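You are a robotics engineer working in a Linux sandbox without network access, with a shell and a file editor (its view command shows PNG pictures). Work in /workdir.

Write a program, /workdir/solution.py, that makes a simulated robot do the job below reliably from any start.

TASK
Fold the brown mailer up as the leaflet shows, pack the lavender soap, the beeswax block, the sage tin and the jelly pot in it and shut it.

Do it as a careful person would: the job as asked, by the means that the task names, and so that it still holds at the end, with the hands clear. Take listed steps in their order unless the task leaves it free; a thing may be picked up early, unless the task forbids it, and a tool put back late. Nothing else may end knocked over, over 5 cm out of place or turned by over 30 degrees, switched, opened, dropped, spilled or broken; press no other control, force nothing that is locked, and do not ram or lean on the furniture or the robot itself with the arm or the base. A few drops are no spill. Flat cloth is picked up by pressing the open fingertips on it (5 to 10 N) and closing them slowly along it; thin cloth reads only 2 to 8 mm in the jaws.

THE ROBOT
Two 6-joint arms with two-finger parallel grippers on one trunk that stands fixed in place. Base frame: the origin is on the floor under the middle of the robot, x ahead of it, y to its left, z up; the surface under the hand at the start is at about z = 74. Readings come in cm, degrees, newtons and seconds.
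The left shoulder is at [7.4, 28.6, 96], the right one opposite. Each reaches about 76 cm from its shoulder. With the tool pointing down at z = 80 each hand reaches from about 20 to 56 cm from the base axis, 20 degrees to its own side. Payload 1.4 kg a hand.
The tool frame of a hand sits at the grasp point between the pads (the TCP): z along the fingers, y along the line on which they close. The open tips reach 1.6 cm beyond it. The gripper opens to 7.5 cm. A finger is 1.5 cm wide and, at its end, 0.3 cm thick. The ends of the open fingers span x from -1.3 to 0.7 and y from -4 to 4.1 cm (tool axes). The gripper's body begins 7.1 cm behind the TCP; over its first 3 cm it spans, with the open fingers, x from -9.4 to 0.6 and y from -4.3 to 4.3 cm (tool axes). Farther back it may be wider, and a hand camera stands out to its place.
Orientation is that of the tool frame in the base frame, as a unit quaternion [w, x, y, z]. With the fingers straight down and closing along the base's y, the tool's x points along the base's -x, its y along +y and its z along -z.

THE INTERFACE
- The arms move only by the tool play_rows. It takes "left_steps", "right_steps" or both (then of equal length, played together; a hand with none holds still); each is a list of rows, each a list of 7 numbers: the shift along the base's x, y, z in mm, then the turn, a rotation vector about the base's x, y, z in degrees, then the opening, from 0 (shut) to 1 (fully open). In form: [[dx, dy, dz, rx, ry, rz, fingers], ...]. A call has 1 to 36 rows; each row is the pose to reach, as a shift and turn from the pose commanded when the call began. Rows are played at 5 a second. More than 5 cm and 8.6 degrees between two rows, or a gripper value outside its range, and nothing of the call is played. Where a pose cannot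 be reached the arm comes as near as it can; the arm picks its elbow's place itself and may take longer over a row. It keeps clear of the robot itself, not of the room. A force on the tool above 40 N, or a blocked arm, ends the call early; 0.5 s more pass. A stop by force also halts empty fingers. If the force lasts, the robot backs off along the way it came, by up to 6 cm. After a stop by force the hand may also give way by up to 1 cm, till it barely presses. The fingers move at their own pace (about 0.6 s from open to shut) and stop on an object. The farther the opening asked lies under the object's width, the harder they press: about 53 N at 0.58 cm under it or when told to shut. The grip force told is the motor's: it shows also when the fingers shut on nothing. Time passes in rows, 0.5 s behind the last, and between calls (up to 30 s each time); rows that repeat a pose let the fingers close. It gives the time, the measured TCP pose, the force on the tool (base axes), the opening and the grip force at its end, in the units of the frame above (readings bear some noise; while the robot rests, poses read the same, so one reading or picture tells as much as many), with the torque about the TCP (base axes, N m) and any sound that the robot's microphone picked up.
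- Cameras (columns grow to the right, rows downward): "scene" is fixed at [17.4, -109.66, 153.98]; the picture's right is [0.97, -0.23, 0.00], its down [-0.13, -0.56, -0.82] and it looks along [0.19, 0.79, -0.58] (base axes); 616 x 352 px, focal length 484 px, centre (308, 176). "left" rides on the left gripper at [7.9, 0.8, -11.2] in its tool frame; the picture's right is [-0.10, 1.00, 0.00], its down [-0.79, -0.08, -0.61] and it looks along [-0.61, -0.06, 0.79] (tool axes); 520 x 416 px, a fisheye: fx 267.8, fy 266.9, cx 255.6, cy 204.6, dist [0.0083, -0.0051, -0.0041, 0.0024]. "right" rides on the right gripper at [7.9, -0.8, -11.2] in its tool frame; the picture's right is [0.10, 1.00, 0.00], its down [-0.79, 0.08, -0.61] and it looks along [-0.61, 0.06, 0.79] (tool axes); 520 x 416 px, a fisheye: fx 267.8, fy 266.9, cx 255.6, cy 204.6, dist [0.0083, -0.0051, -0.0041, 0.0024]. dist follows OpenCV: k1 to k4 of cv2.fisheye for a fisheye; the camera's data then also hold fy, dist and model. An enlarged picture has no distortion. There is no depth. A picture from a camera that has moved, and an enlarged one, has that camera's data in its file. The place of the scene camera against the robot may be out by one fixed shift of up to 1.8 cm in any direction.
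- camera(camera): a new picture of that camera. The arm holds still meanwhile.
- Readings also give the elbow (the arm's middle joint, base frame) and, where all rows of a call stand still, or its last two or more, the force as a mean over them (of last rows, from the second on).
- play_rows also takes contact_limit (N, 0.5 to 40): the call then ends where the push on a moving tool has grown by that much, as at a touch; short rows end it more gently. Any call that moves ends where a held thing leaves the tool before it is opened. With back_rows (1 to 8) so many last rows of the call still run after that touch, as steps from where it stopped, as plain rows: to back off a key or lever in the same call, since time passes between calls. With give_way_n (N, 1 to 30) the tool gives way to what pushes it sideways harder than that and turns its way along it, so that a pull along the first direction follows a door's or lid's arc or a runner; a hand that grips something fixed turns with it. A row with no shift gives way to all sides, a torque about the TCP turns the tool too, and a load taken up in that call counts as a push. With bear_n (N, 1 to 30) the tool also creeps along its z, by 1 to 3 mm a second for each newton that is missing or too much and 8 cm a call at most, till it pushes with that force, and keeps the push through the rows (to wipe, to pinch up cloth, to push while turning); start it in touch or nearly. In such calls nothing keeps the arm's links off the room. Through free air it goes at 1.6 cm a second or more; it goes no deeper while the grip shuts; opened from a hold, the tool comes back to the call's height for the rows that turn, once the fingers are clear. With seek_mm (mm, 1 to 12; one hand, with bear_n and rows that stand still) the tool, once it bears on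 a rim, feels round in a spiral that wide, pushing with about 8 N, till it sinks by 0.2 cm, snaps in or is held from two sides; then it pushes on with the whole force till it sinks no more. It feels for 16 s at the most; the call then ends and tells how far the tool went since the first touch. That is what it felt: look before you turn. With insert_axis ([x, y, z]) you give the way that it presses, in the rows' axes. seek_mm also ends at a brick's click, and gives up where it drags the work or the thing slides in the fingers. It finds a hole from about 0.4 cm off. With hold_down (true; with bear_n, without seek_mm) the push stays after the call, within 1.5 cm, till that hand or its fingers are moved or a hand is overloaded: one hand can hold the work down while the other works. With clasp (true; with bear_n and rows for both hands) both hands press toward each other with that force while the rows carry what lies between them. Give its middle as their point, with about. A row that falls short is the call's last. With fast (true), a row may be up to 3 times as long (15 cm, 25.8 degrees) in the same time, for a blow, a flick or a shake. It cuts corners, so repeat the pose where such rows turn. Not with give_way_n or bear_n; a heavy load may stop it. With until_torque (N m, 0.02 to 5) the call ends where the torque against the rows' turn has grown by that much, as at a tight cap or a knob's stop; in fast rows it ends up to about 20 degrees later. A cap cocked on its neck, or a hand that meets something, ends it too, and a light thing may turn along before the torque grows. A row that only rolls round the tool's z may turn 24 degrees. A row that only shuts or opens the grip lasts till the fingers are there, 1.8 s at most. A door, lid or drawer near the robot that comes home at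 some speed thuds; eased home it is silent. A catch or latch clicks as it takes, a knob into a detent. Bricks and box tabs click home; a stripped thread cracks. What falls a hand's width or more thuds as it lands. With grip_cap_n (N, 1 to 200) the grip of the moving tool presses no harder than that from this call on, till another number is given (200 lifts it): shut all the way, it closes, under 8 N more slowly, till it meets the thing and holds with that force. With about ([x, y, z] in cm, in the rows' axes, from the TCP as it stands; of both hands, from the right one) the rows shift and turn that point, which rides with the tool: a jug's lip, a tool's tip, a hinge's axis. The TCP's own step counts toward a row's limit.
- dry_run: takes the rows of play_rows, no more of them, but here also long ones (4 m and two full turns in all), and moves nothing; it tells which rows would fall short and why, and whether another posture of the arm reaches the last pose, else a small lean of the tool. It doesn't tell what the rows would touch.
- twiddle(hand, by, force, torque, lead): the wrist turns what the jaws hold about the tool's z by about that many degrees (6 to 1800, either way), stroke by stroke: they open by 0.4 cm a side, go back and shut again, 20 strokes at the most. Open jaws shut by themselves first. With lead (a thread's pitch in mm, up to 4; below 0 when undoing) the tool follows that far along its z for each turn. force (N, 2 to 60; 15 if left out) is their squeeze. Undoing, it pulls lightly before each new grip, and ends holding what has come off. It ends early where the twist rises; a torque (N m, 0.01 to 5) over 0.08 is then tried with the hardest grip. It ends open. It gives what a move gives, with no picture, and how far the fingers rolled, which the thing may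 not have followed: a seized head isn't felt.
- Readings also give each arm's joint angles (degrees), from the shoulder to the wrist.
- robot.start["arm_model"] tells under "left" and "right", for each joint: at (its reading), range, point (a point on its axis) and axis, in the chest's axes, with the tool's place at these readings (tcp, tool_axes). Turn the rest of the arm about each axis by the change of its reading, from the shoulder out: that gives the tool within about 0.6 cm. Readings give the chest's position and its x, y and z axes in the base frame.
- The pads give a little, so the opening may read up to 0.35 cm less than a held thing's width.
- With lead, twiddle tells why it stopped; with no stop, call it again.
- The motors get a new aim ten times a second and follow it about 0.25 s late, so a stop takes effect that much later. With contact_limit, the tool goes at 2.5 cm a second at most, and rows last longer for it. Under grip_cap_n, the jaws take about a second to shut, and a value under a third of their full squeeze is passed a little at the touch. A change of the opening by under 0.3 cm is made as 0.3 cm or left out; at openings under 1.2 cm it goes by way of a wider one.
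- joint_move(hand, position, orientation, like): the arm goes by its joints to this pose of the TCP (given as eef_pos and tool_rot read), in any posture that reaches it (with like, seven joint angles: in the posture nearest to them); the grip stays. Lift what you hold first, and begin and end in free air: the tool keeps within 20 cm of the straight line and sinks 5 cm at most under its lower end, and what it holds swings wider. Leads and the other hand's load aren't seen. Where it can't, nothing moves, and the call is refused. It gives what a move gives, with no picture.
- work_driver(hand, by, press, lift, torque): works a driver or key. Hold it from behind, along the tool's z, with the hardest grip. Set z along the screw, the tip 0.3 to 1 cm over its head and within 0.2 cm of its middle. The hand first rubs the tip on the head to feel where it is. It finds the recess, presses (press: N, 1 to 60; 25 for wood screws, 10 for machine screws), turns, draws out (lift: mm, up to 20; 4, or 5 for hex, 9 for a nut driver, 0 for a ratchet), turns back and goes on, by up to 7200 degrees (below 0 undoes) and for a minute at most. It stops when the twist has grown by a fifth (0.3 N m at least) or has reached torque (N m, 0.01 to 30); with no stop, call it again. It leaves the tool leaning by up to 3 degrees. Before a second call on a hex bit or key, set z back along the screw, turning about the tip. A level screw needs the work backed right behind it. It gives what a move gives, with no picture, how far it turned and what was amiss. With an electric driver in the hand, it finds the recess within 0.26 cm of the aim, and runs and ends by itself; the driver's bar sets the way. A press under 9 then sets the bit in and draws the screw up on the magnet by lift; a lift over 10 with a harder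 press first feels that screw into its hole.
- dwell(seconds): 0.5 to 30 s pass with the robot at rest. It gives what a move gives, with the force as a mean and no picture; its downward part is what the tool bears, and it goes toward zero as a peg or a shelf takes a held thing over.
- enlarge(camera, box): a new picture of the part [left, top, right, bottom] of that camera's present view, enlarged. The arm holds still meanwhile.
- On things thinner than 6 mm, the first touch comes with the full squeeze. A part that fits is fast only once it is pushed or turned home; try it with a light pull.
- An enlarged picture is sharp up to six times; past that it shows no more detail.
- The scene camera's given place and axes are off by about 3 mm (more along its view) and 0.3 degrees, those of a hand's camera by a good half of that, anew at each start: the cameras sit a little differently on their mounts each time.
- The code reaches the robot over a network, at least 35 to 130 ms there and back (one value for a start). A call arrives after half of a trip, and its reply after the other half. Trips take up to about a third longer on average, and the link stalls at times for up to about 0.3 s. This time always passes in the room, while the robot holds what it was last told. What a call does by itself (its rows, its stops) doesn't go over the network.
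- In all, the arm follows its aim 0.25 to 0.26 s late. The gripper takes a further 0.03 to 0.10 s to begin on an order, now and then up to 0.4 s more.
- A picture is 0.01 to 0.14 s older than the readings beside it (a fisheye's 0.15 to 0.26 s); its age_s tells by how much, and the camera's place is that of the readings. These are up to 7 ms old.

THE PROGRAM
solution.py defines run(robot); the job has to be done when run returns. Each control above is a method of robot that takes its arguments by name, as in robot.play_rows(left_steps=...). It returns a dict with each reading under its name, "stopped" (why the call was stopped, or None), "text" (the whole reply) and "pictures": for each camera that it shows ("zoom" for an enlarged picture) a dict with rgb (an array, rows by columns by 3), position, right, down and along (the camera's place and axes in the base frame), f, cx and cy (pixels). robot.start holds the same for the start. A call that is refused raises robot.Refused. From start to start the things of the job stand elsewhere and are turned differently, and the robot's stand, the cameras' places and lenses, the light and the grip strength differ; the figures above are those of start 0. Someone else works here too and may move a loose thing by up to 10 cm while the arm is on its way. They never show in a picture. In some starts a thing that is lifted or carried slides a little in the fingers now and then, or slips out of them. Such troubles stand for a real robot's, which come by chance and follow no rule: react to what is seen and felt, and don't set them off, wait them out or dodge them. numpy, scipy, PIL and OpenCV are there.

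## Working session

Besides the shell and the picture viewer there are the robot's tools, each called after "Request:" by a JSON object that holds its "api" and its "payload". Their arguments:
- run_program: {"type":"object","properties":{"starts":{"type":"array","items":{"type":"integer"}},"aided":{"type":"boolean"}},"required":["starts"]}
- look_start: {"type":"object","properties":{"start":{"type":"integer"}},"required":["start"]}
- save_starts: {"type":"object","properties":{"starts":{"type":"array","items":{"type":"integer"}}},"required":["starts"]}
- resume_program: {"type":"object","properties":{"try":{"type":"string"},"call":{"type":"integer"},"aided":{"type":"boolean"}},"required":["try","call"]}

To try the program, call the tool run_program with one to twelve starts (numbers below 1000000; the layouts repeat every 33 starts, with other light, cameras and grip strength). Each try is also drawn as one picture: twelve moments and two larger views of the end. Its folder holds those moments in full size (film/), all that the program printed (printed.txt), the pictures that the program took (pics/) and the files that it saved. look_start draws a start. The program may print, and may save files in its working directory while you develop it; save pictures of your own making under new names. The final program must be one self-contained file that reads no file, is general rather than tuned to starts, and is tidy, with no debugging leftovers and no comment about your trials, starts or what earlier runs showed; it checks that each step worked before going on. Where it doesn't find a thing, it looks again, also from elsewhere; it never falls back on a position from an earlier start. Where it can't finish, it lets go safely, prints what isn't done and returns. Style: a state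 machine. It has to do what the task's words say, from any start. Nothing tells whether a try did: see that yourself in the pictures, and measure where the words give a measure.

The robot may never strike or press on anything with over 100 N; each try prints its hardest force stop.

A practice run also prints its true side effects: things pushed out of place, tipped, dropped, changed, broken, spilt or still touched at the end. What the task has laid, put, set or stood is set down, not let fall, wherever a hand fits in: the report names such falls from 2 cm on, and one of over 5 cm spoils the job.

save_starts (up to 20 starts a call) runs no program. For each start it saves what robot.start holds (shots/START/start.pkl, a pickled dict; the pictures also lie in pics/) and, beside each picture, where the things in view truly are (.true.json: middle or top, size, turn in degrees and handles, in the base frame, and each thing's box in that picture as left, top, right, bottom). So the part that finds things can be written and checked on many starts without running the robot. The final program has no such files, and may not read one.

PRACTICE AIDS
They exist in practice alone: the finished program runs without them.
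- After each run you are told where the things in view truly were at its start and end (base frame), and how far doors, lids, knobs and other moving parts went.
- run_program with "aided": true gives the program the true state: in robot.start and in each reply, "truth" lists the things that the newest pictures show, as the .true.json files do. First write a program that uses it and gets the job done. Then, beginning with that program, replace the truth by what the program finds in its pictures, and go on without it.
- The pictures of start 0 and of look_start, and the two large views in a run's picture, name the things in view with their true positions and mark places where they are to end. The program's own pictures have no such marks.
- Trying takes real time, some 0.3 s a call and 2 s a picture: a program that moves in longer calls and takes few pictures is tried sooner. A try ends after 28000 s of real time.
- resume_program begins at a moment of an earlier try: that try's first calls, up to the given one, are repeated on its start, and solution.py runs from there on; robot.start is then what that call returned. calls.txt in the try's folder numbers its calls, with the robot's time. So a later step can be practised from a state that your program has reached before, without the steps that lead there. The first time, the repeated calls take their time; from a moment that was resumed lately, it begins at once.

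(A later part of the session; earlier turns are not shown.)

```bash
cd /workdir; ls dev dev/src; wc -l dev/src/*.py dev/x_*.py
```

```text
dev:
build.py
cal.pkl
kin.py
last.sh
lib.py
m.png
mont.py
pics.sh
rect.png
src
t1.py
t2.py
t3.py
t4.py
t5.py
t6.py
t7.py
t8.py
t9.py
tq.py
tq2.py
txt.py
x_base.py
x_cal.py
x_e1.py
x_e10.py
x_e11.py
x_e12.py
x_e13.py
x_e2.py
x_e3.py
x_e4.py
x_e5.py
x_e6.py
x_e7.py
x_e8.py
x_e9.py
x_h.py

dev/src:
a_geom.py
b_kin.py
c_fit.py
d_world.py
e_body.py
  166 dev/src/a_geom.py
   51 dev/src/b_kin.py
  171 dev/src/c_fit.py
  157 dev/src/d_world.py
  174 dev/src/e_body.py
   56 dev/x_base.py
   13 dev/x_cal.py
   28 dev/x_e1.py
   21 dev/x_e10.py
   23 dev/x_e11.py
   16 dev/x_e12.py
   23 dev/x_e13.py
   19 dev/x_e2.py
   18 dev/x_e3.py
   24 dev/x_e4.py
   16 dev/x_e5.py
   25 dev/x_e6.py
   20 dev/x_e7.py
   12 dev/x_e8.py
   32 dev/x_e9.py
   56 dev/x_h.py
 1121 total
```

```bash
cd /workdir/dev; cat src/a_geom.py src/b_kin.py
```

```text
import numpy as np
import cv2
from scipy.spatial.transform import Rotation as Rot

TABLE = 74.0
CARD = 0.28
X, Y, Z = np.eye(3)


# ---------------------------------------------------------------- poses

def unit(v):
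    v = np.asarray(v, float)
    return v / np.linalg.norm(v)


def turn(axis, degrees):
    return cv2.Rodrigues(unit(axis) * np.radians(degrees))[0]


def rotvec(R):
    return Rot.from_matrix(R).as_rotvec()


def pose(R=None, p=(0, 0, 0)):
    T = np.eye(4)
    if R is not None:
        T[:3, :3] = R
    T[:3, 3] = p
    return T


def inverse(T):
    return pose(T[:3, :3].T, -T[:3, :3].T @ T[:3, 3])


def apply(T, points):
    return np.asarray(points, float) @ T[:3, :3].T + T[:3, 3]


def about(point, axis, degrees):
    R = turn(axis, degrees)
    return pose(R, np.asarray(point, float) - R @ point)


def twist(x):
    """Pose from a shift (cm) and a rotation vector (radians)."""
    return pose(cv2.Rodrigues(np.asarray(x[3:6], float))[0], x[:3])


def untwist(T):
    return np.r_[T[:3, 3], rotvec(T[:3, :3])]


def blend(A, B, s):
    R = cv2.Rodrigues(s * rotvec(B[:3, :3] @ A[:3, :3].T))[0] @ A[:3, :3]
    return pose(R, A[:3, 3] + s * (B[:3, 3] - A[:3, 3]))


def gap(A, B):
    """Distance (cm) and angle (degrees) between two poses."""
    return (np.linalg.norm(A[:3, 3] - B[:3, 3]),
            np.degrees(np.linalg.norm(rotvec(B[:3, :3] @ A[:3, :3].T))))


def flat_pose(x, y, yaw, z=TABLE):
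    return pose(turn(Z, yaw), (x, y, z))


def yaw_of(T):
    return np.degrees(np.arctan2(T[1, 0], T[0, 0]))


def wrap(degrees, period=360.0):
    return (degrees + period / 2) % period - period / 2


# ---------------------------------------------------------------- the mailer
# Mailer frame: origin under the middle of the floor, x towards the lid, y to
# the left. Every panel is given as it lies in the flat blank.

def mirrored(half):
    return half + [(u, -v) for u, v in reversed(half)]


def make_panels():
    """name: (parent, point on the crease, axis of the fold, outline)."""
    panels = {
        'floor': (None, (0, 0), X, mirrored([(-6.15, 9.83), (6.15, 9.83)])),
        'front': ('floor', (-6.15, 0), Y, mirrored([(-11.35, .3), (-11.7, .8), (-12.38, 1.05), (-12.38, 9.5), (-6.15, 9.5)])),
        'back': ('floor', (6.15, 0), -Y, mirrored([(6.15, 9.5), (12.42, 9.5)])),
        'lid': ('back', (12.42, 0), -Y, mirrored([(12.42, 8.72), (24.38, 8.72)])),
        'tuck': ('lid', (24.38, 0), -Y, mirrored([(24.38, 8.15), (27.7, 8.15), (28.75, 7.85), (29.55, 7.05), (29.85, 6.0)])),
    }
    ear = [(12.2, 9.5), (12.0, 12.75), (10.63, 15.2), (6.9, 15.2), (6.48, 14.75), (6.48, 9.5)]
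    wing = [(12.65, 8.72), (12.8, 9.4), (13.2, 10.4), (14.1, 11.55), (15.3, 12.55), (17.7, 14.0), (21.75, 14.0), (23.6, 8.72)]
    inner = [(-5.85, 16.81), (-5.55, 22.87), (-4.4, 22.87), (-4.2, 23.17), (-2.2, 23.17), (-2.0, 22.87),
             (2.0, 22.87), (2.2, 23.17), (4.2, 23.17), (4.4, 22.87), (5.55, 22.87), (5.85, 16.81)]
    for side, s in (('L', 1), ('R', -1)):
        for name, parent, crease, outline in (
                ('outer' + side, 'floor', 9.83, [(-6.25, 9.83), (-6.25, 16.12), (6.25, 16.12), (6.25, 9.83)]),
                ('top' + side, 'outer' + side, 16.12, [(-5.87, 16.12), (-5.87, 16.81), (5.87, 16.81), (5.87, 16.12)]),
                ('inner' + side, 'top' + side, 16.81, inner),
                ('frontear' + side, 'front', 9.5, [(-u, v) for u, v in ear]),
                ('backear' + side, 'back', 9.5, ear),
                ('wing' + side, 'lid', 8.72, wing)):
            panels[name] = (parent, (0, s * crease), s * X, [(u, s * v) for u, v in outline])
    return {name: (parent, np.array([*crease, CARD / 2]), axis, np.array(outline, float))
            for name, (parent, crease, axis, outline) in panels.items()}


PANELS = make_panels()
NAMES = list(PANELS)


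def panel_poses(angles):
    """For each panel, the pose that carries it from the flat blank to its folded place."""
    poses = {}
    for name, (parent, crease, axis, _) in PANELS.items():
        poses[name] = np.eye(4) if parent is None else poses[parent] @ about(crease, axis, angles.get(name, 0.0))
    return poses


def inside_outline(outline, points):
    a, b = outline, np.roll(outline, -1, axis=0)
    u, v = points[:, :1], points[:, 1:2]
    spans = (a[:, 1] > v) != (b[:, 1] > v)
    slope = (b[:, 0] - a[:, 0]) / np.where(b[:, 1] == a[:, 1], 1.0, b[:, 1] - a[:, 1])
    return (spans & (u < a[:, 0] + (v - a[:, 1]) * slope)).sum(axis=1) % 2 == 1


# ---------------------------------------------------------------- cameras

class View:
    """One picture with its lens and its place as the robot reads it."""

    def __init__(self, picture):
        self.rgb = np.asarray(picture['rgb'])
        self.height, self.width = self.rgb.shape[:2]
        self.f = np.array([picture['f'], picture.get('fy', picture['f'])], float)
        self.centre = np.array([picture['cx'], picture['cy']], float)
        self.dist = np.array(picture['dist'], float) if picture.get('model') == 'fisheye' else None
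        axes = np.array([picture['right'], picture['down'], picture['along']], float).T
        self.read_pose = pose(Rot.from_matrix(axes).as_matrix(), picture['position'])

    def bent(self, theta):
        k, t = self.dist, theta * theta
        return theta * (1 + t * (k[0] + t * (k[1] + t * (k[2] + t * k[3]))))

    def project(self, P):
        """Pixels of points given in the camera's frame."""
        if self.dist is None:
            return self.centre + self.f * P[..., :2] / np.maximum(P[..., 2:], 1e-3)
        r = np.maximum(np.hypot(P[..., 0], P[..., 1]), 1e-9)
        return self.centre + self.f * P[..., :2] * (self.bent(np.arctan2(r, P[..., 2])) / r)[..., None]

    def rays(self, pixels):
        q = (np.asarray(pixels, float) - self.centre) / self.f
        if self.dist is None:
            d = np.concatenate([q, np.ones(q.shape[:-1] + (1,))], axis=-1)
            return d / np.linalg.norm(d, axis=-1, keepdims=True)
        r = np.maximum(np.hypot(q[..., 0], q[..., 1]), 1e-9)
        theta = r.copy()
        for _ in range(5):
            theta += r - self.bent(theta)
        return np.concatenate([q * (np.sin(theta) / r)[..., None], np.cos(theta)[..., None]], axis=-1)


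# ---------------------------------------------------------------- arms

class Chain:
    """Kinematics of one arm, from the model that the robot tells."""

    def __init__(self, model, chest):
        used = [i for i, a in enumerate(model['axis']) if np.linalg.norm(a) > 0.5]
        self.used = used
        self.at = np.array(model['at'], float)[used]
        self.range = np.array(model['range'], float)[used]
        self.points = apply(chest, np.array(model['point'], float)[used])
        self.axes = np.array([unit(model['axis'][i]) for i in used]) @ chest[:3, :3].T
        self.tool = chest @ pose(Rot.from_matrix(np.array(model['tool_axes']).T).as_matrix(), model['tcp'])

    def forward(self, q):
        """Tool pose, and a point and the direction of each joint's axis."""
        T, points, axes = np.eye(4), [], []
        for point, axis, angle in zip(self.points, self.axes, q - self.at):
            points.append(apply(T, point))
            axes.append(T[:3, :3] @ axis)
            T = T @ about(point, axis, angle)
        return T @ self.tool, np.array(points), np.array(axes)

    def jacobian(self, q):
        T, points, axes = self.forward(q)
        return T, np.vstack([np.cross(axes, T[:3, 3] - points).T, axes.T])

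    def solve(self, goal, q=None):
        """Joint angles for a tool pose, and how far (degrees) they stay from their ends; below 0 if out of reach."""
        if q is None:
            q = np.array([0, 30, 80, 60, 90, 0], float)
            out = goal[:2, 3] - self.points[0, :2]
            q[0] = np.degrees(np.arctan2(out[1], out[0])) * self.axes[0, 2]
        q = np.array(q, float)
        for _ in range(60):
            T, J = self.jacobian(q)
            miss = np.r_[goal[:3, 3] - T[:3, 3], 20 * rotvec(goal[:3, :3] @ T[:3, :3].T)]
            if np.linalg.norm(miss) < 0.02:
                return q, min((q - self.range[:, 0]).min(), (self.range[:, 1] - q).min())
            J[3:] *= 20
            step = np.degrees(np.linalg.solve(J.T @ J + 2.0 * np.eye(6), J.T @ miss))
            q = q + step * min(1.0, 25 / np.abs(step).max())
            q[5] = wrap(q[5])
        return q, -90.0


def make_chains(start):
    chest = pose(np.array(start['chest axes'], float).T, start['chest position'])
    return {side: Chain(start['arm_model'][side], chest) for side in ('left', 'right')}
```

```bash
cd /workdir/dev; cat src/d_world.py src/e_body.py
```

```text
# ---------------------------------------------------------------- what the robot believes

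SIDES = ('left', 'right')
SIGN = {'left': 1, 'right': -1}
OTHER = {'left': 'right', 'right': 'left'}
OFFSET_SPREAD = np.array([0.6, 1.5, 2.5, 3.5, 2.0, 2.5])
PLAY_SPREAD = np.array([0.15, 0.3, 0.4, 0.55, 0.4, 0.75])
JOINT_FRICTION = np.array([0.18, 1.1, 0.7, 0.8, 0.7, 0.95])
JOINT_STIFFNESS = np.array([80.0, 80, 80, 10, 10, 10])
BOX, FOLDS = slice(36, 42), slice(42, 42 + len(NAMES))


def read_pose(reply, side):
    w, x, y, z = reply[side + '_tool_rot']
    return pose(Rot.from_quat([x, y, z, w]).as_matrix(), reply[side + '_eef_pos'])


class Belief:
    """Kalman estimate of each arm's errors (joint offsets, foot, tool, play in the
    gears), of the mailer's pose and of its fold angles."""

    def __init__(self, chains):
        self.chains = chains
        self.box = flat_pose(38, 0, 0)
        self.x = np.zeros(FOLDS.stop)
        arm = np.r_[OFFSET_SPREAD, [1.2] * 3, [0.3] * 3, PLAY_SPREAD]
        self.P = np.diag(np.r_[arm, arm, 20, 20, 0.02, 0.001, 0.001, 1.0, [0.2] * len(NAMES)] ** 2)
        for side in SIDES:
            q, _ = chains[side].solve(pose(turn(Z, -30 * SIGN[side]) @ np.diag([-1.0, 1, -1]), (35, 12 * SIGN[side], 85)))
            J = self.arm_jacobian(side, q, self.tool(side, q)[:3, 3])[:3]
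            self.P = np.linalg.inv(np.linalg.inv(self.P) + J.T @ J / 0.6 ** 2)

    def copy(self):
        other = object.__new__(Belief)
        other.chains, other.box, other.x, other.P = self.chains, self.box.copy(), self.x.copy(), self.P.copy()
        return other

    def errors(self, side):
        x = self.x[18 * SIDES.index(side):]
        return x[:6] + x[12:18], x[6:9], x[9:12]

    def tool(self, side, q):
        """Where the tool truly is at these joint readings."""
        joints, foot, tip = self.errors(side)
        return pose(p=foot) @ self.chains[side].forward(q + joints)[0] @ pose(p=tip)

    def joints_for(self, side, T, near):
        joints, foot, tip = self.errors(side)
        chain = self.chains[side]
        q, room = chain.solve(pose(p=-foot) @ T @ pose(p=-tip), None if near is None else near + joints)
        q = q - joints
        return q, room if room <= -90 else min((q - chain.range[:, 0]).min(), (chain.range[:, 1] - q).min())

    def arm_jacobian(self, side, q, point):
        """Shift and turn (base axes) of a point on the hand for each entry of the state."""
        joints, foot, _ = self.errors(side)
        T, points, axes = self.chains[side].forward(q + joints)
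        J, k = np.zeros((6, len(self.x))), 18 * SIDES.index(side)
        J[:, k:k + 6] = J[:, k + 12:k + 18] = np.vstack([np.cross(axes, point - foot - points).T, axes.T]) * np.pi / 180
        J[:3, k + 6:k + 9] = np.eye(3)
        J[:3, k + 9:k + 12] = T[:3, :3]
        return J

    def camera(self, side, q, mount):
        """A hand camera's pose in the mailer's frame, and how it changes with the state."""
        C = self.tool(side, q) @ mount
        J = self.arm_jacobian(side, q, C[:3, 3])
        axes = self.box[:3, :3]
        J[:3, 36:39] = -axes
        J[:3, 39:42] = -np.cross(axes.T, C[:3, 3] - self.box[:3, 3]).T
        J[3:, 39:42] = -axes
        return inverse(self.box) @ C, np.vstack([C[:3, :3].T @ J[:3], C[:3, :3].T @ J[3:]])

    def shifted(self, dx):
        other = self.copy()
        other.x = self.x + dx
        other.x[BOX] = 0
        other.box = self.box @ twist(dx[BOX])
        return other

    def measured(self, row, miss, spread):
        gain = self.P @ row / (row @ self.P @ row + spread ** 2)
        other = self.shifted(gain * miss)
        other.P = self.P - np.outer(gain, row @ self.P)
        return other

    @property
    def angles(self):
        return dict(zip(NAMES, self.x[FOLDS]))

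    def reset(self, i, spread):
        self.P[i, :] = self.P[:, i] = 0
        self.P[i, i] = spread ** 2

    def expect(self, name, angle, spread):
        i = FOLDS.start + NAMES.index(name)
        self.x[i] = angle
        self.reset(i, spread)

    def nudged(self, shift, degrees):
        """The mailer may have slid by about this much."""
        for i, spread in ((36, shift), (37, shift), (41, np.radians(degrees))):
            self.P[i, i] += spread ** 2

    def joints_moved(self, side, travel):
        """The play in a joint is taken up anew as it moves."""
        k = 18 * SIDES.index(side) + 12
        keep = np.ones(len(self.x))
        keep[k:k + 6] = np.exp(-np.abs(travel) / 6.0)
        self.x *= keep
        self.P = self.P * np.outer(keep, keep)
        self.P[range(k, k + 6), range(k, k + 6)] += (1 - keep[k:k + 6] ** 2) * PLAY_SPREAD ** 2


def refine(prior, guess_dx, shot, reaches=(10, 6, 4, 3, 3)):
    """Draws the belief onto the edges in one picture."""
    view = shot['view']
    prepare(view)
    information = np.linalg.inv(prior.P)
    dx, total = guess_dx.copy(), information
    for reach in reaches:
        now = prior.shifted(dx)
        camera, by_state = now.camera(shot['side'], shot['q'], shot['mount'])
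        edges = visible_edges(view, camera, now.angles)
        edges = {k: v[edges['behind'] < 0] for k, v in edges.items()}
        if len(edges['index']) < 10:
            return prior, 0.0
        s = edge_strength(view, edges, reach)
        k = np.clip(s.argmax(axis=1), 1, 2 * reach - 1)
        n = np.arange(len(k))
        a, b, c = s[n, k - 1], s[n, k], s[n, k + 1]
        miss = k - reach + np.clip(0.5 * (a - c) / np.minimum(a - 2 * b + c, -1e-6), -1, 1)
        trust = np.clip((b - 0.06) / 0.15, 0, 1) * (a > 0) * (c > 0)
        J = edges['by_camera'] @ by_state
        J[:, FOLDS] = edges['by_angle']
        step = np.zeros(len(dx))
        for scale in (reach, reach / 2, reach / 4):
            w = trust / (1 + ((miss - J @ step) / max(scale, 0.8)) ** 2) ** 2 / 4
            total = information + J.T @ (w[:, None] * J)
            step = np.linalg.solve(total, J.T @ (w * miss) - information @ dx)
        dx += step
    result = prior.shifted(dx)
    result.P = np.linalg.inv(total)
    return result, 4 * w.sum()


def observe(prior, shot):
    camera, J = prior.camera(shot['side'], shot['q'], shot['mount'])
    turned = coarse_turn(shot['view'], camera, prior.angles)
    S = J @ prior.P @ J.T
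    spread = np.degrees(np.sqrt(S[3, 3] + S[4, 4]))
    dx = np.zeros(len(prior.x))
    if spread > 1.5:
        dx = prior.P @ J.T @ np.linalg.solve(S + np.diag([1e-4] * 3 + [1e-6] * 3), untwist(inverse(camera) @ turned))
    return refine(prior, dx, shot)


# ---------------------------------------------------------------- moving the arms

OPEN = 7.5
TIP = 1.6


class Trouble(Exception):
    """A step did not go as it should."""


class Way:
    """A pose for a tool to pass, with its opening (None: as before) and the force (N) that its tip is to exert."""

    def __init__(self, T, grip=None, push=(0, 0, 0)):
        self.T, self.grip, self.push = T, grip, np.array(push, float)

    def carried(self, frame):
        return Way(frame @ self.T, self.grip, frame[:3, :3] @ self.push)


def ways(path):
    return [w if isinstance(w, Way) else Way(w) for w in (path if isinstance(path, list) else [path])]


class Arm:
    def __init__(self, side, chain, reply):
        self.side, self.chain = side, chain
        self.read(reply)
        self.rest()
        self.grip = min(self.width, OPEN)

    def read(self, reply):
        self.read_pose = read_pose(reply, self.side)
        self.q, _ = self.chain.solve(self.read_pose, np.array(reply[self.side + '_joint angles'], float)[self.chain.used])
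        self.width = reply[self.side + '_width']
        self.force = np.array(reply[self.side + '_force'], float)

    def rest(self):
        self.command, self.aim, self.lead, self.push = self.read_pose, self.q.copy(), np.zeros(6), np.zeros(3)

    def commanded(self, aim, lead, push):
        """The pose to ask for, so that the soft joints stand at aim while the tip pushes."""
        T, points, axes = self.chain.forward(aim)
        torque = np.cross(axes, apply(T, TIP * Z) - points) @ push / 100
        q = aim + lead + np.degrees(torque / JOINT_STIFFNESS)
        return self.chain.forward(np.clip(q, self.chain.range[:, 0] + 2.5, self.chain.range[:, 1] - 2.5))[0]


class Body:
    """The two arms, moved by where their tools truly are."""

    def __init__(self, robot):
        self.robot = robot
        chains = make_chains(robot.start)
        self.arms = {side: Arm(side, chains[side], robot.start) for side in SIDES}
        self.belief = Belief(chains)

    def tool(self, side):
        return self.belief.tool(side, self.arms[side].q)

    def aimed(self, side):
        return self.belief.tool(side, self.arms[side].aim)

    def take(self, reply):
        for side, arm in self.arms.items():
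            before = arm.q
            arm.read(reply)
            self.belief.joints_moved(side, arm.q - before)
        self.reply = reply

    def play(self, plans, **options):
        """Plays rows of (joint aim, lead against friction, push, opening) for one or both arms."""
        for first in range(0, len(next(iter(plans.values()))), 36):
            steps, ends = {}, {}
            for side, plan in plans.items():
                arm, rows = self.arms[side], []
                for aim, lead, push, grip in plan[first:first + 36]:
                    T = arm.commanded(aim, lead, push)
                    rows.append([*(10 * (T[:3, 3] - arm.command[:3, 3])).tolist(),
                                 *np.degrees(rotvec(T[:3, :3] @ arm.command[:3, :3].T)).tolist(), float(np.clip(grip / OPEN, 0, 1))])
                steps[side + '_steps'], ends[side] = rows, (T, aim, lead, push, grip)
            reply = self.robot.play_rows(**steps, **options)
            self.take(reply)
            cut_short = reply['stopped'] or 'out of reach' in reply['text']
            for side in plans:
                arm = self.arms[side]
                arm.command, arm.aim, arm.lead, arm.push, arm.grip = ends[side]
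                if cut_short:
                    arm.rest()
            if cut_short:
                return False
        return True

    def move(self, paths, speed=2.5, hold=0, ramp=3.0, leading=0.85, **options):
        """Takes the tools along their ways (base frame), the two in step; speed is in cm a row."""
        paths = {side: [Way(self.aimed(side), self.arms[side].grip, self.arms[side].push)] + ways(path) for side, path in paths.items()}
        legs = max(len(path) for path in paths.values()) - 1
        counts = np.ones(legs, int)
        for path in paths.values():
            path += [path[-1]] * (legs + 1 - len(path))
            for i, (a, b) in enumerate(zip(path, path[1:])):
                distance, angle = gap(a.T, b.T)
                strain = np.linalg.norm(b.push - a.push)
                counts[i] = max(counts[i], 1 + int(max(distance / speed, angle / min(6.0, 4 * speed)) + strain / ramp))
        plans = {side: [] for side in paths}
        for side, path in paths.items():
            arm = self.arms[side]
            q, lead, grip = arm.aim, arm.lead, arm.grip
            for a, b, count in zip(path, path[1:], counts):
                before, grip = grip, grip if b.grip is None else b.grip
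                for s in np.arange(1, count + 1) / count:
                    aim, room = self.belief.joints_for(side, blend(a.T, b.T, s), q)
                    if room < 1.0:
                        raise Trouble(f'the {side} hand cannot reach {np.round(b.T[:3, 3], 1)}')
                    lead = np.clip(lead + np.clip(3 * (aim - q), -0.6, 0.6), -leading * JOINT_FRICTION, leading * JOINT_FRICTION)
                    q = aim
                    plans[side].append((q, lead, a.push + s * (b.push - a.push), before + s * (grip - before)))
            plans[side] += [plans[side][-1]] * hold
        return self.play(plans, **options)

    def settle(self, sides, within=0.12, tries=3):
        """Works off what joint friction has left between aim and reading; in free air only."""
        for _ in range(tries):
            plans = {}
            for side in sides:
                arm = self.arms[side]
                distance, angle = gap(self.tool(side), self.aimed(side))
                if distance > within or angle > 10 * within:
                    miss = arm.aim - arm.q
                    pull = arm.lead + miss
                    back = (miss * pull < 0.25 * JOINT_FRICTION * np.abs(miss)) & (np.abs(miss) > 0.15)
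                    lead = np.where(back, np.sign(miss) * 0.7 * JOINT_FRICTION, arm.lead + 0.9 * miss)
                    plans[side] = [(arm.aim, np.clip(lead, -2.5 * JOINT_FRICTION, 2.5 * JOINT_FRICTION), arm.push, arm.grip)]
            if not plans:
                return
            self.play(plans)

    def felt(self, side, height):
        """The lowest corner of the fingertips rests on something of this height."""
        arm = self.arms[side]
        corners = apply(self.tool(side), [(x, y * (arm.width / 2 + t), TIP) for x in (-0.6, 0.6) for y in (-1, 1) for t in (0, 0.3)])
        lowest = corners[corners[:, 2].argmin()]
        miss = height - lowest[2]
        if abs(miss) < 1.0:
            self.belief = self.belief.measured(self.belief.arm_jacobian(side, arm.q, lowest)[2], miss, 0.05)
        return miss

    def shoot(self, side):
        view = View(self.robot.camera(camera=side)['pictures'][side])
        arm = self.arms[side]
        return dict(side=side, view=view, q=arm.q.copy(), mount=inverse(arm.read_pose) @ view.read_pose, width=arm.width)

    def look(self, side):
        shot = self.shoot(side)
        self.belief, support = observe(self.belief, shot)
        return support


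def hand(tip, along, back):
    """Tool pose with the fingers' ends at tip, pointing along, the camera's side towards back."""
    z = unit(along)
    x = unit(np.asarray(back, float) - z * np.dot(back, z))
    return pose(np.array([x, np.cross(z, x), z]).T, np.asarray(tip, float) - TIP * z)


def heading(degrees):
    return np.array([np.cos(np.radians(degrees)), np.sin(np.radians(degrees)), 0.0])


def leaning(towards, degrees):
    """Finger direction: down, leaning by degrees towards a heading."""
    return heading(towards) * np.sin(np.radians(degrees)) - Z * np.cos(np.radians(degrees))
```

```bash
cd /workdir/dev; cat x_base.py x_h.py x_e13.py build.py
```

```text
import json, pickle
class Log:
    """dev wrapper: records every call"""
    def __init__(s, robot):
        s.r = robot; s.start = robot.start; s.Refused = robot.Refused; s.log = []; s.last = robot.start
        s.f = open('log.pkl', 'wb'); s.n = 0; s.add('start', {}, robot.start)
    def add(s, name, kw, r):
        pickle.dump(dict(n=s.n, name=name, kw=kw, r={k: v for k, v in r.items() if k != 'pictures'}), s.f); s.f.flush()
    def __getattr__(s, name):
        def call(**kw):
            r = getattr(s.r, name)(**kw); s.n += 1; s.add(name, kw, r); s.last = r
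            return r
        return call

np.set_printoptions(precision=1, suppress=True, linewidth=200)
TN = {'front wall': 'front', 'back wall': 'back', 'lid': 'lid', 'tuck flap': 'tuck'}
for _s, _n in (('L', 'left'), ('R', 'right')):
    TN.update({_n + ' outer wall': 'outer' + _s, _n + ' wall top': 'top' + _s, _n + ' inner wall': 'inner' + _s, _n + ' front ear': 'frontear' + _s, _n + ' back ear': 'backear' + _s, _n + ' lid wing': 'wing' + _s})
def truth_of(r):
    T = {t['name']: t for t in r.get('truth', [])}
    return T.get('brown mailer'), {TN[n[13:]]: t['now'] for n, t in T.items() if n[13:] in TN}
def tell(b, tag, *sides):
    m, a = truth_of(b.robot.last)
    s = ' '.join('%s %s>%s F%s w%.1f' % (h[0], apply(inverse(b.belief.box) @ b.tool(h), [0, 0, TIP]), apply(inverse(b.belief.box) @ b.aimed(h), [0, 0, TIP]), np.round(b.arms[h].force), b.arms[h].width) for h in sides)
    snd = [l for l in b.robot.last['text'].split('\n') if 'sound' in l or 'heard' in l]
    say('#%d' % b.robot.n, tag, s, '|', m and '%s %d %d' % (m['centre'], m['yaw'] + 90, m['tilt']), {k: round(v, 1) if abs(v) < 10 else round(v) for k, v in a.items() if abs(v) > .4}, b.robot.last['stopped'] or '', *snd)
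def zoom(b, point=None, size=45):
    c = b.scene
    p = (b.belief.box[:3, 3] + [0, 0, 4] if point is None else apply(b.belief.box, point)) - c['position']; z = p @ c['along']
    u = c['cx'] + c['f'] * (p @ c['right']) / z; v = c['cy'] + c['f'] * (p @ c['down']) / z; w = max(52, c['f'] * size / z / 2)
    return b.robot.enlarge(camera='scene', box=[int(max(0, u - w)), int(max(0, v - w * .57)), int(min(616, u + w)), int(min(352, v + w * .57))])
def dev_start(robot):
    b = Body(Log(robot)); b.scene = {k: v for k, v in robot.start['pictures']['scene'].items() if k != 'rgb'}; m, _ = truth_of(robot.start)
    b.belief.box = flat_pose(m['centre'][0], m['centre'][1], m['yaw'] + 90)
    for i, s in ((36, .5), (37, .5), (41, .01)): b.belief.reset(i, s)
    return b
def dump_obj(o):
    if isinstance(o, (Belief, Chain, Arm)) or type(o).__name__ in ('Goods', 'Item'): return ('OBJ', type(o).__name__, {k: dump_obj(v) for k, v in o.__dict__.items()})
    if isinstance(o, dict): return {k: dump_obj(v) for k, v in o.items()}
    return o
def load_obj(o):
    if isinstance(o, tuple) and len(o) == 3 and isinstance(o[0], str) and o[0] == 'OBJ':
        r = object.__new__(globals()[o[1]]); r.__dict__.update({k: load_obj(v) for k, v in o[2].items()}); return r
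    if isinstance(o, dict): return {k: load_obj(v) for k, v in o.items()}
    return o
def save_state(b, tag):
    d = {k: dump_obj(v) for k, v in b.__dict__.items() if k not in ('robot', 'reply', 'shots')}
    pickle.dump((d, b.robot.n, {k: v for k, v in b.robot.last.items() if k != 'pictures'}), open('state_%s.pkl' % tag, 'wb'))
    say('STATE', tag, 'at call', b.robot.n)
def resume(robot, cls=None):
    import base64, zlib
    d, n, last = pickle.loads(zlib.decompress(base64.b64decode(STATE)))
    b = object.__new__(cls or Body); b.__dict__.update({k: load_obj(v) for k, v in d.items()}); b.robot = Log(robot); b.robot.n = n; b.robot.last = last; b.reply = last; b.shots = {}
    return b
def say(*a):
    with open('say.txt', 'a') as f: print(*a, file=f)
def pad(tip, along, back, push, width):
    "the trailing finger's inner pad ends at tip"
    T = hand(tip, along, back)
    return T @ pose(p=[0, np.sign(T[:3, 1] @ push) * width / 2, 0])
def dirn(u, v):
    "finger direction leaning by u degrees toward +u and v toward +v"
    return unit([np.tan(np.radians(u)), np.tan(np.radians(v)), -1])
def go(b, paths, **kw):
    return b.move({h: [w.carried(b.belief.box) for w in ways(p)] for h, p in paths.items()}, **kw)
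def sync(b, spread=3):
    m, a = truth_of(b.robot.last)
    for k, v in a.items(): b.belief.expect(k, v, spread if abs(v) > 1 else .2)
def up(T, z): return pose(p=z * Z) @ T
def here(b, side): return inverse(b.belief.box) @ b.tool(side)
def press(b, side, T, force=18, height=CARD):
    go(b, {side: Way(up(T, -.3), None, -4 * Z)}, speed=.7); m = b.felt(side, TABLE + height)
    go(b, {side: Way(here(b, side), None, -force * Z)}); say('press miss %.2f' % m)
def let_go(b, side, z=3):
    T = here(b, side); go(b, {side: [T, up(T, z)]}, speed=1.2)
def tip_of(b, side): return apply(here(b, side), TIP * Z)
def flick(b, w, name, e, hd, back, F=4., fw=10, top=45):
    "friction lift"
    p = heading(hd); e = np.array([*e, .05])
    L = lambda tip: pad(tip, unit(-Z + np.tan(np.radians(fw)) * p), heading(back), p, 3)
    go(b, {w: Way(L(e - .9 * p + 1.5 * Z), 3)}); b.settle([w]); b.belief.nudged(.2, .7); b.look(w)
    go(b, {w: [L(e - .9 * p - .5 * Z)]}, speed=.5); go(b, {w: Way(L(e - .9 * p), 3, -6 * Z)}, leading=0); m = b.felt(w, TABLE)
    for f in (4, 2.5, 1, -.5, -2):
        go(b, {w: Way(L(e), 3, F * p - f * Z)}, speed=.5, leading=0); d = (here(b, w)[:3, 3] - L(e)[:3, 3]) @ p; tell(b, 'slide %.1f d=%.2f' % (f, d), w)
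        if d > 0: break
    def arc(psi, f):
        T = panel_poses({name: psi})[name]
        return Way(L(apply(T, e)), 3, f * T[:3, :3] @ p + 4 * Z)
    go(b, {w: [arc(8, F), arc(25, F), arc(top, F)]}, speed=.8, ramp=4, leading=0); tell(b, 'lifted', w)
    T = here(b, w); go(b, {w: [T, pose(p=-4 * p) @ T]}, speed=1.2); tell(b, 'off', w)
def units(phi): return min(phi, 14) + .37 * max(phi - 14, 0)
def wall_way(e, phi, r, v, along, back, k=.03, off=.4):
    "e=+1 back wall, -1 front wall"
    a = np.radians(phi); out = np.array([e * np.cos(a), 0, np.sin(a)]); n = np.array([-e * np.sin(a), 0, np.cos(a)])
    return Way(hand(np.array([6.15 * e, v, .14]) + r * out - off * n, along, back), 0, k * 19 * units(phi) / r * n)
def spatula(s, e, lean=62, yaw=22, width=4):
    a = np.cos(np.radians(yaw)) * leaning(-90 * s, lean) + np.sin(np.radians(yaw)) * e * X
    return lambda tip: pad(tip, a, -e * X, Z, width)
def wall_pt(e, phi, r, v, off=.14):
    a = np.radians(phi); out = np.array([e * np.cos(a), 0, np.sin(a)]); n = np.array([-e * np.sin(a), 0, np.cos(a)])
    return np.array([6.15 * e, v, .14]) + r * out - off * n, 19 * (units(phi) + 3) / r * n
def insist(b, w, T, f, extra, k, tag='', rounds=3, speed=.7, grip=None):
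    "go to T pushing with k*f + extra; raise k until the tip is there along f"
    n = unit(f)
    for i in range(rounds):
        go(b, {w: Way(T, grip, k * f + extra)}, speed=speed)
        lag = apply(T, TIP * Z) - tip_of(b, w); d = lag @ n
        if abs(d) < .35 or (d < 0 and i): break
        k = np.clip(k + 2.2 * d / np.linalg.norm(f), 0, 22 / np.linalg.norm(f))
        if d < 0: break
    tell(b, '%s k=%.3f F=%.1f lag=%.1f n=%d' % (tag, k, k * np.linalg.norm(f), d, i), w)
    return k
def run(robot):
    b = dev_start(robot); w, o, s = 'left', 'right', 1
    go(b, {'left': hand([-2, 12, 16], dirn(5, -10), heading(160)), 'right': hand([-2, -12, 16], dirn(5, 10), heading(200))})
    b.look('left'); b.look('right')
    H = hand([.5, -3 * s, CARD + .25], dirn(10, 25 * s), heading(-120 * s))
    go(b, {o: Way(up(H, 3), 0)}); b.settle([o]); b.look(o)
    press(b, o, H, 28); tell(b, 'hold', o)
    flick(b, w, 'backearL', (8.9, 15.2), -90, 180, top=50); sync(b)
    S = spatula(1, 1)
    go(b, {w: [Way(S([11, 18, 3]), 4), S([11, 16.5, .7])]}, speed=1.5); b.settle([w]); b.look(w)
    go(b, {w: [S([11, 15.3, .2]), S([11, 14, .2]), S([11, 10.5, .4])]}, speed=.7); zoom(b); tell(b, 'under', w)
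    k = .06
    for phi, v, dz, inward in ((8, 10.2, .5, 0), (13, 9, .1, 2), (24, 8.5, -.3, 2), (38, 8.5, -.3, 1)):
        t, f = wall_pt(1, phi, 5, v); k = insist(b, w, S(t + dz * Z), f, -inward * s * Y, k, 'push %d' % phi); zoom(b)
    go(b, {w: [S(wall_pt(1, 15, 5, 9)[0]), S([11, 12, 1.5]), S([11, 17.5, 1.5])]}, speed=1); zoom(b); tell(b, 'off', w); sync(b)
    save_state(b, 'a')
    F = lambda tip, du=-8, dv=-48: hand(tip, dirn(du, dv), -X)
    go(b, {w: [Way(S([11, 19, 5]), 4), Way(F([17.5, 18, 3]), 0), F([17.5, 16, .8])]}, speed=1.5); b.look(w)
    go(b, {w: F([17.3, 11.3, .7])}, speed=.7); tell(b, 'under', w)
    for phi, r, v in ((20, 10.8, 9), (35, 9.5, 7.5), (55, 8, 7), (80, 7, 7), (105, 6.5, 7)):
        t, f = wall_pt(1, phi, r, v, .6); k = insist(b, w, F(t), f, 0 * Z, k, 'push %d' % phi); zoom(b)
    go(b, {w: [F(wall_pt(1, 50, 7.5, 7, .6)[0]), F(wall_pt(1, 40, 9, 12, .6)[0]), F(wall_pt(1, 40, 10, 17, .6)[0])]}, speed=1.5); zoom(b); tell(b, 'off', w); sync(b)
    save_state(b, 'b')
import sys,glob
def text(extra=()):
    return ''.join(open(f).read() for f in sorted(glob.glob('/workdir/dev/src/*.py')))+''.join('\n\n'+open(f).read() for f in extra)
if __name__=='__main__':
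    import base64,zlib
    args=[a for a in sys.argv[1:] if ':' not in a]; t=text(['/workdir/dev/x_base.py']+['/workdir/dev/'+a for a in args] if args else [])
    for a in sys.argv[1:]:
        if ':' in a:
            k,tag=a.split(':'); f=glob.glob('/workdir/runs/%s*/state_%s.pkl'%(k,tag))[0]
            import pickle; print(f, 'call', pickle.load(open(f,'rb'))[1])
            t+='\nSTATE=%r\n'%base64.b64encode(zlib.compress(open(f,'rb').read()))
    compile(t,'solution.py','exec')
    open('/workdir/solution.py','w').write(t)
```

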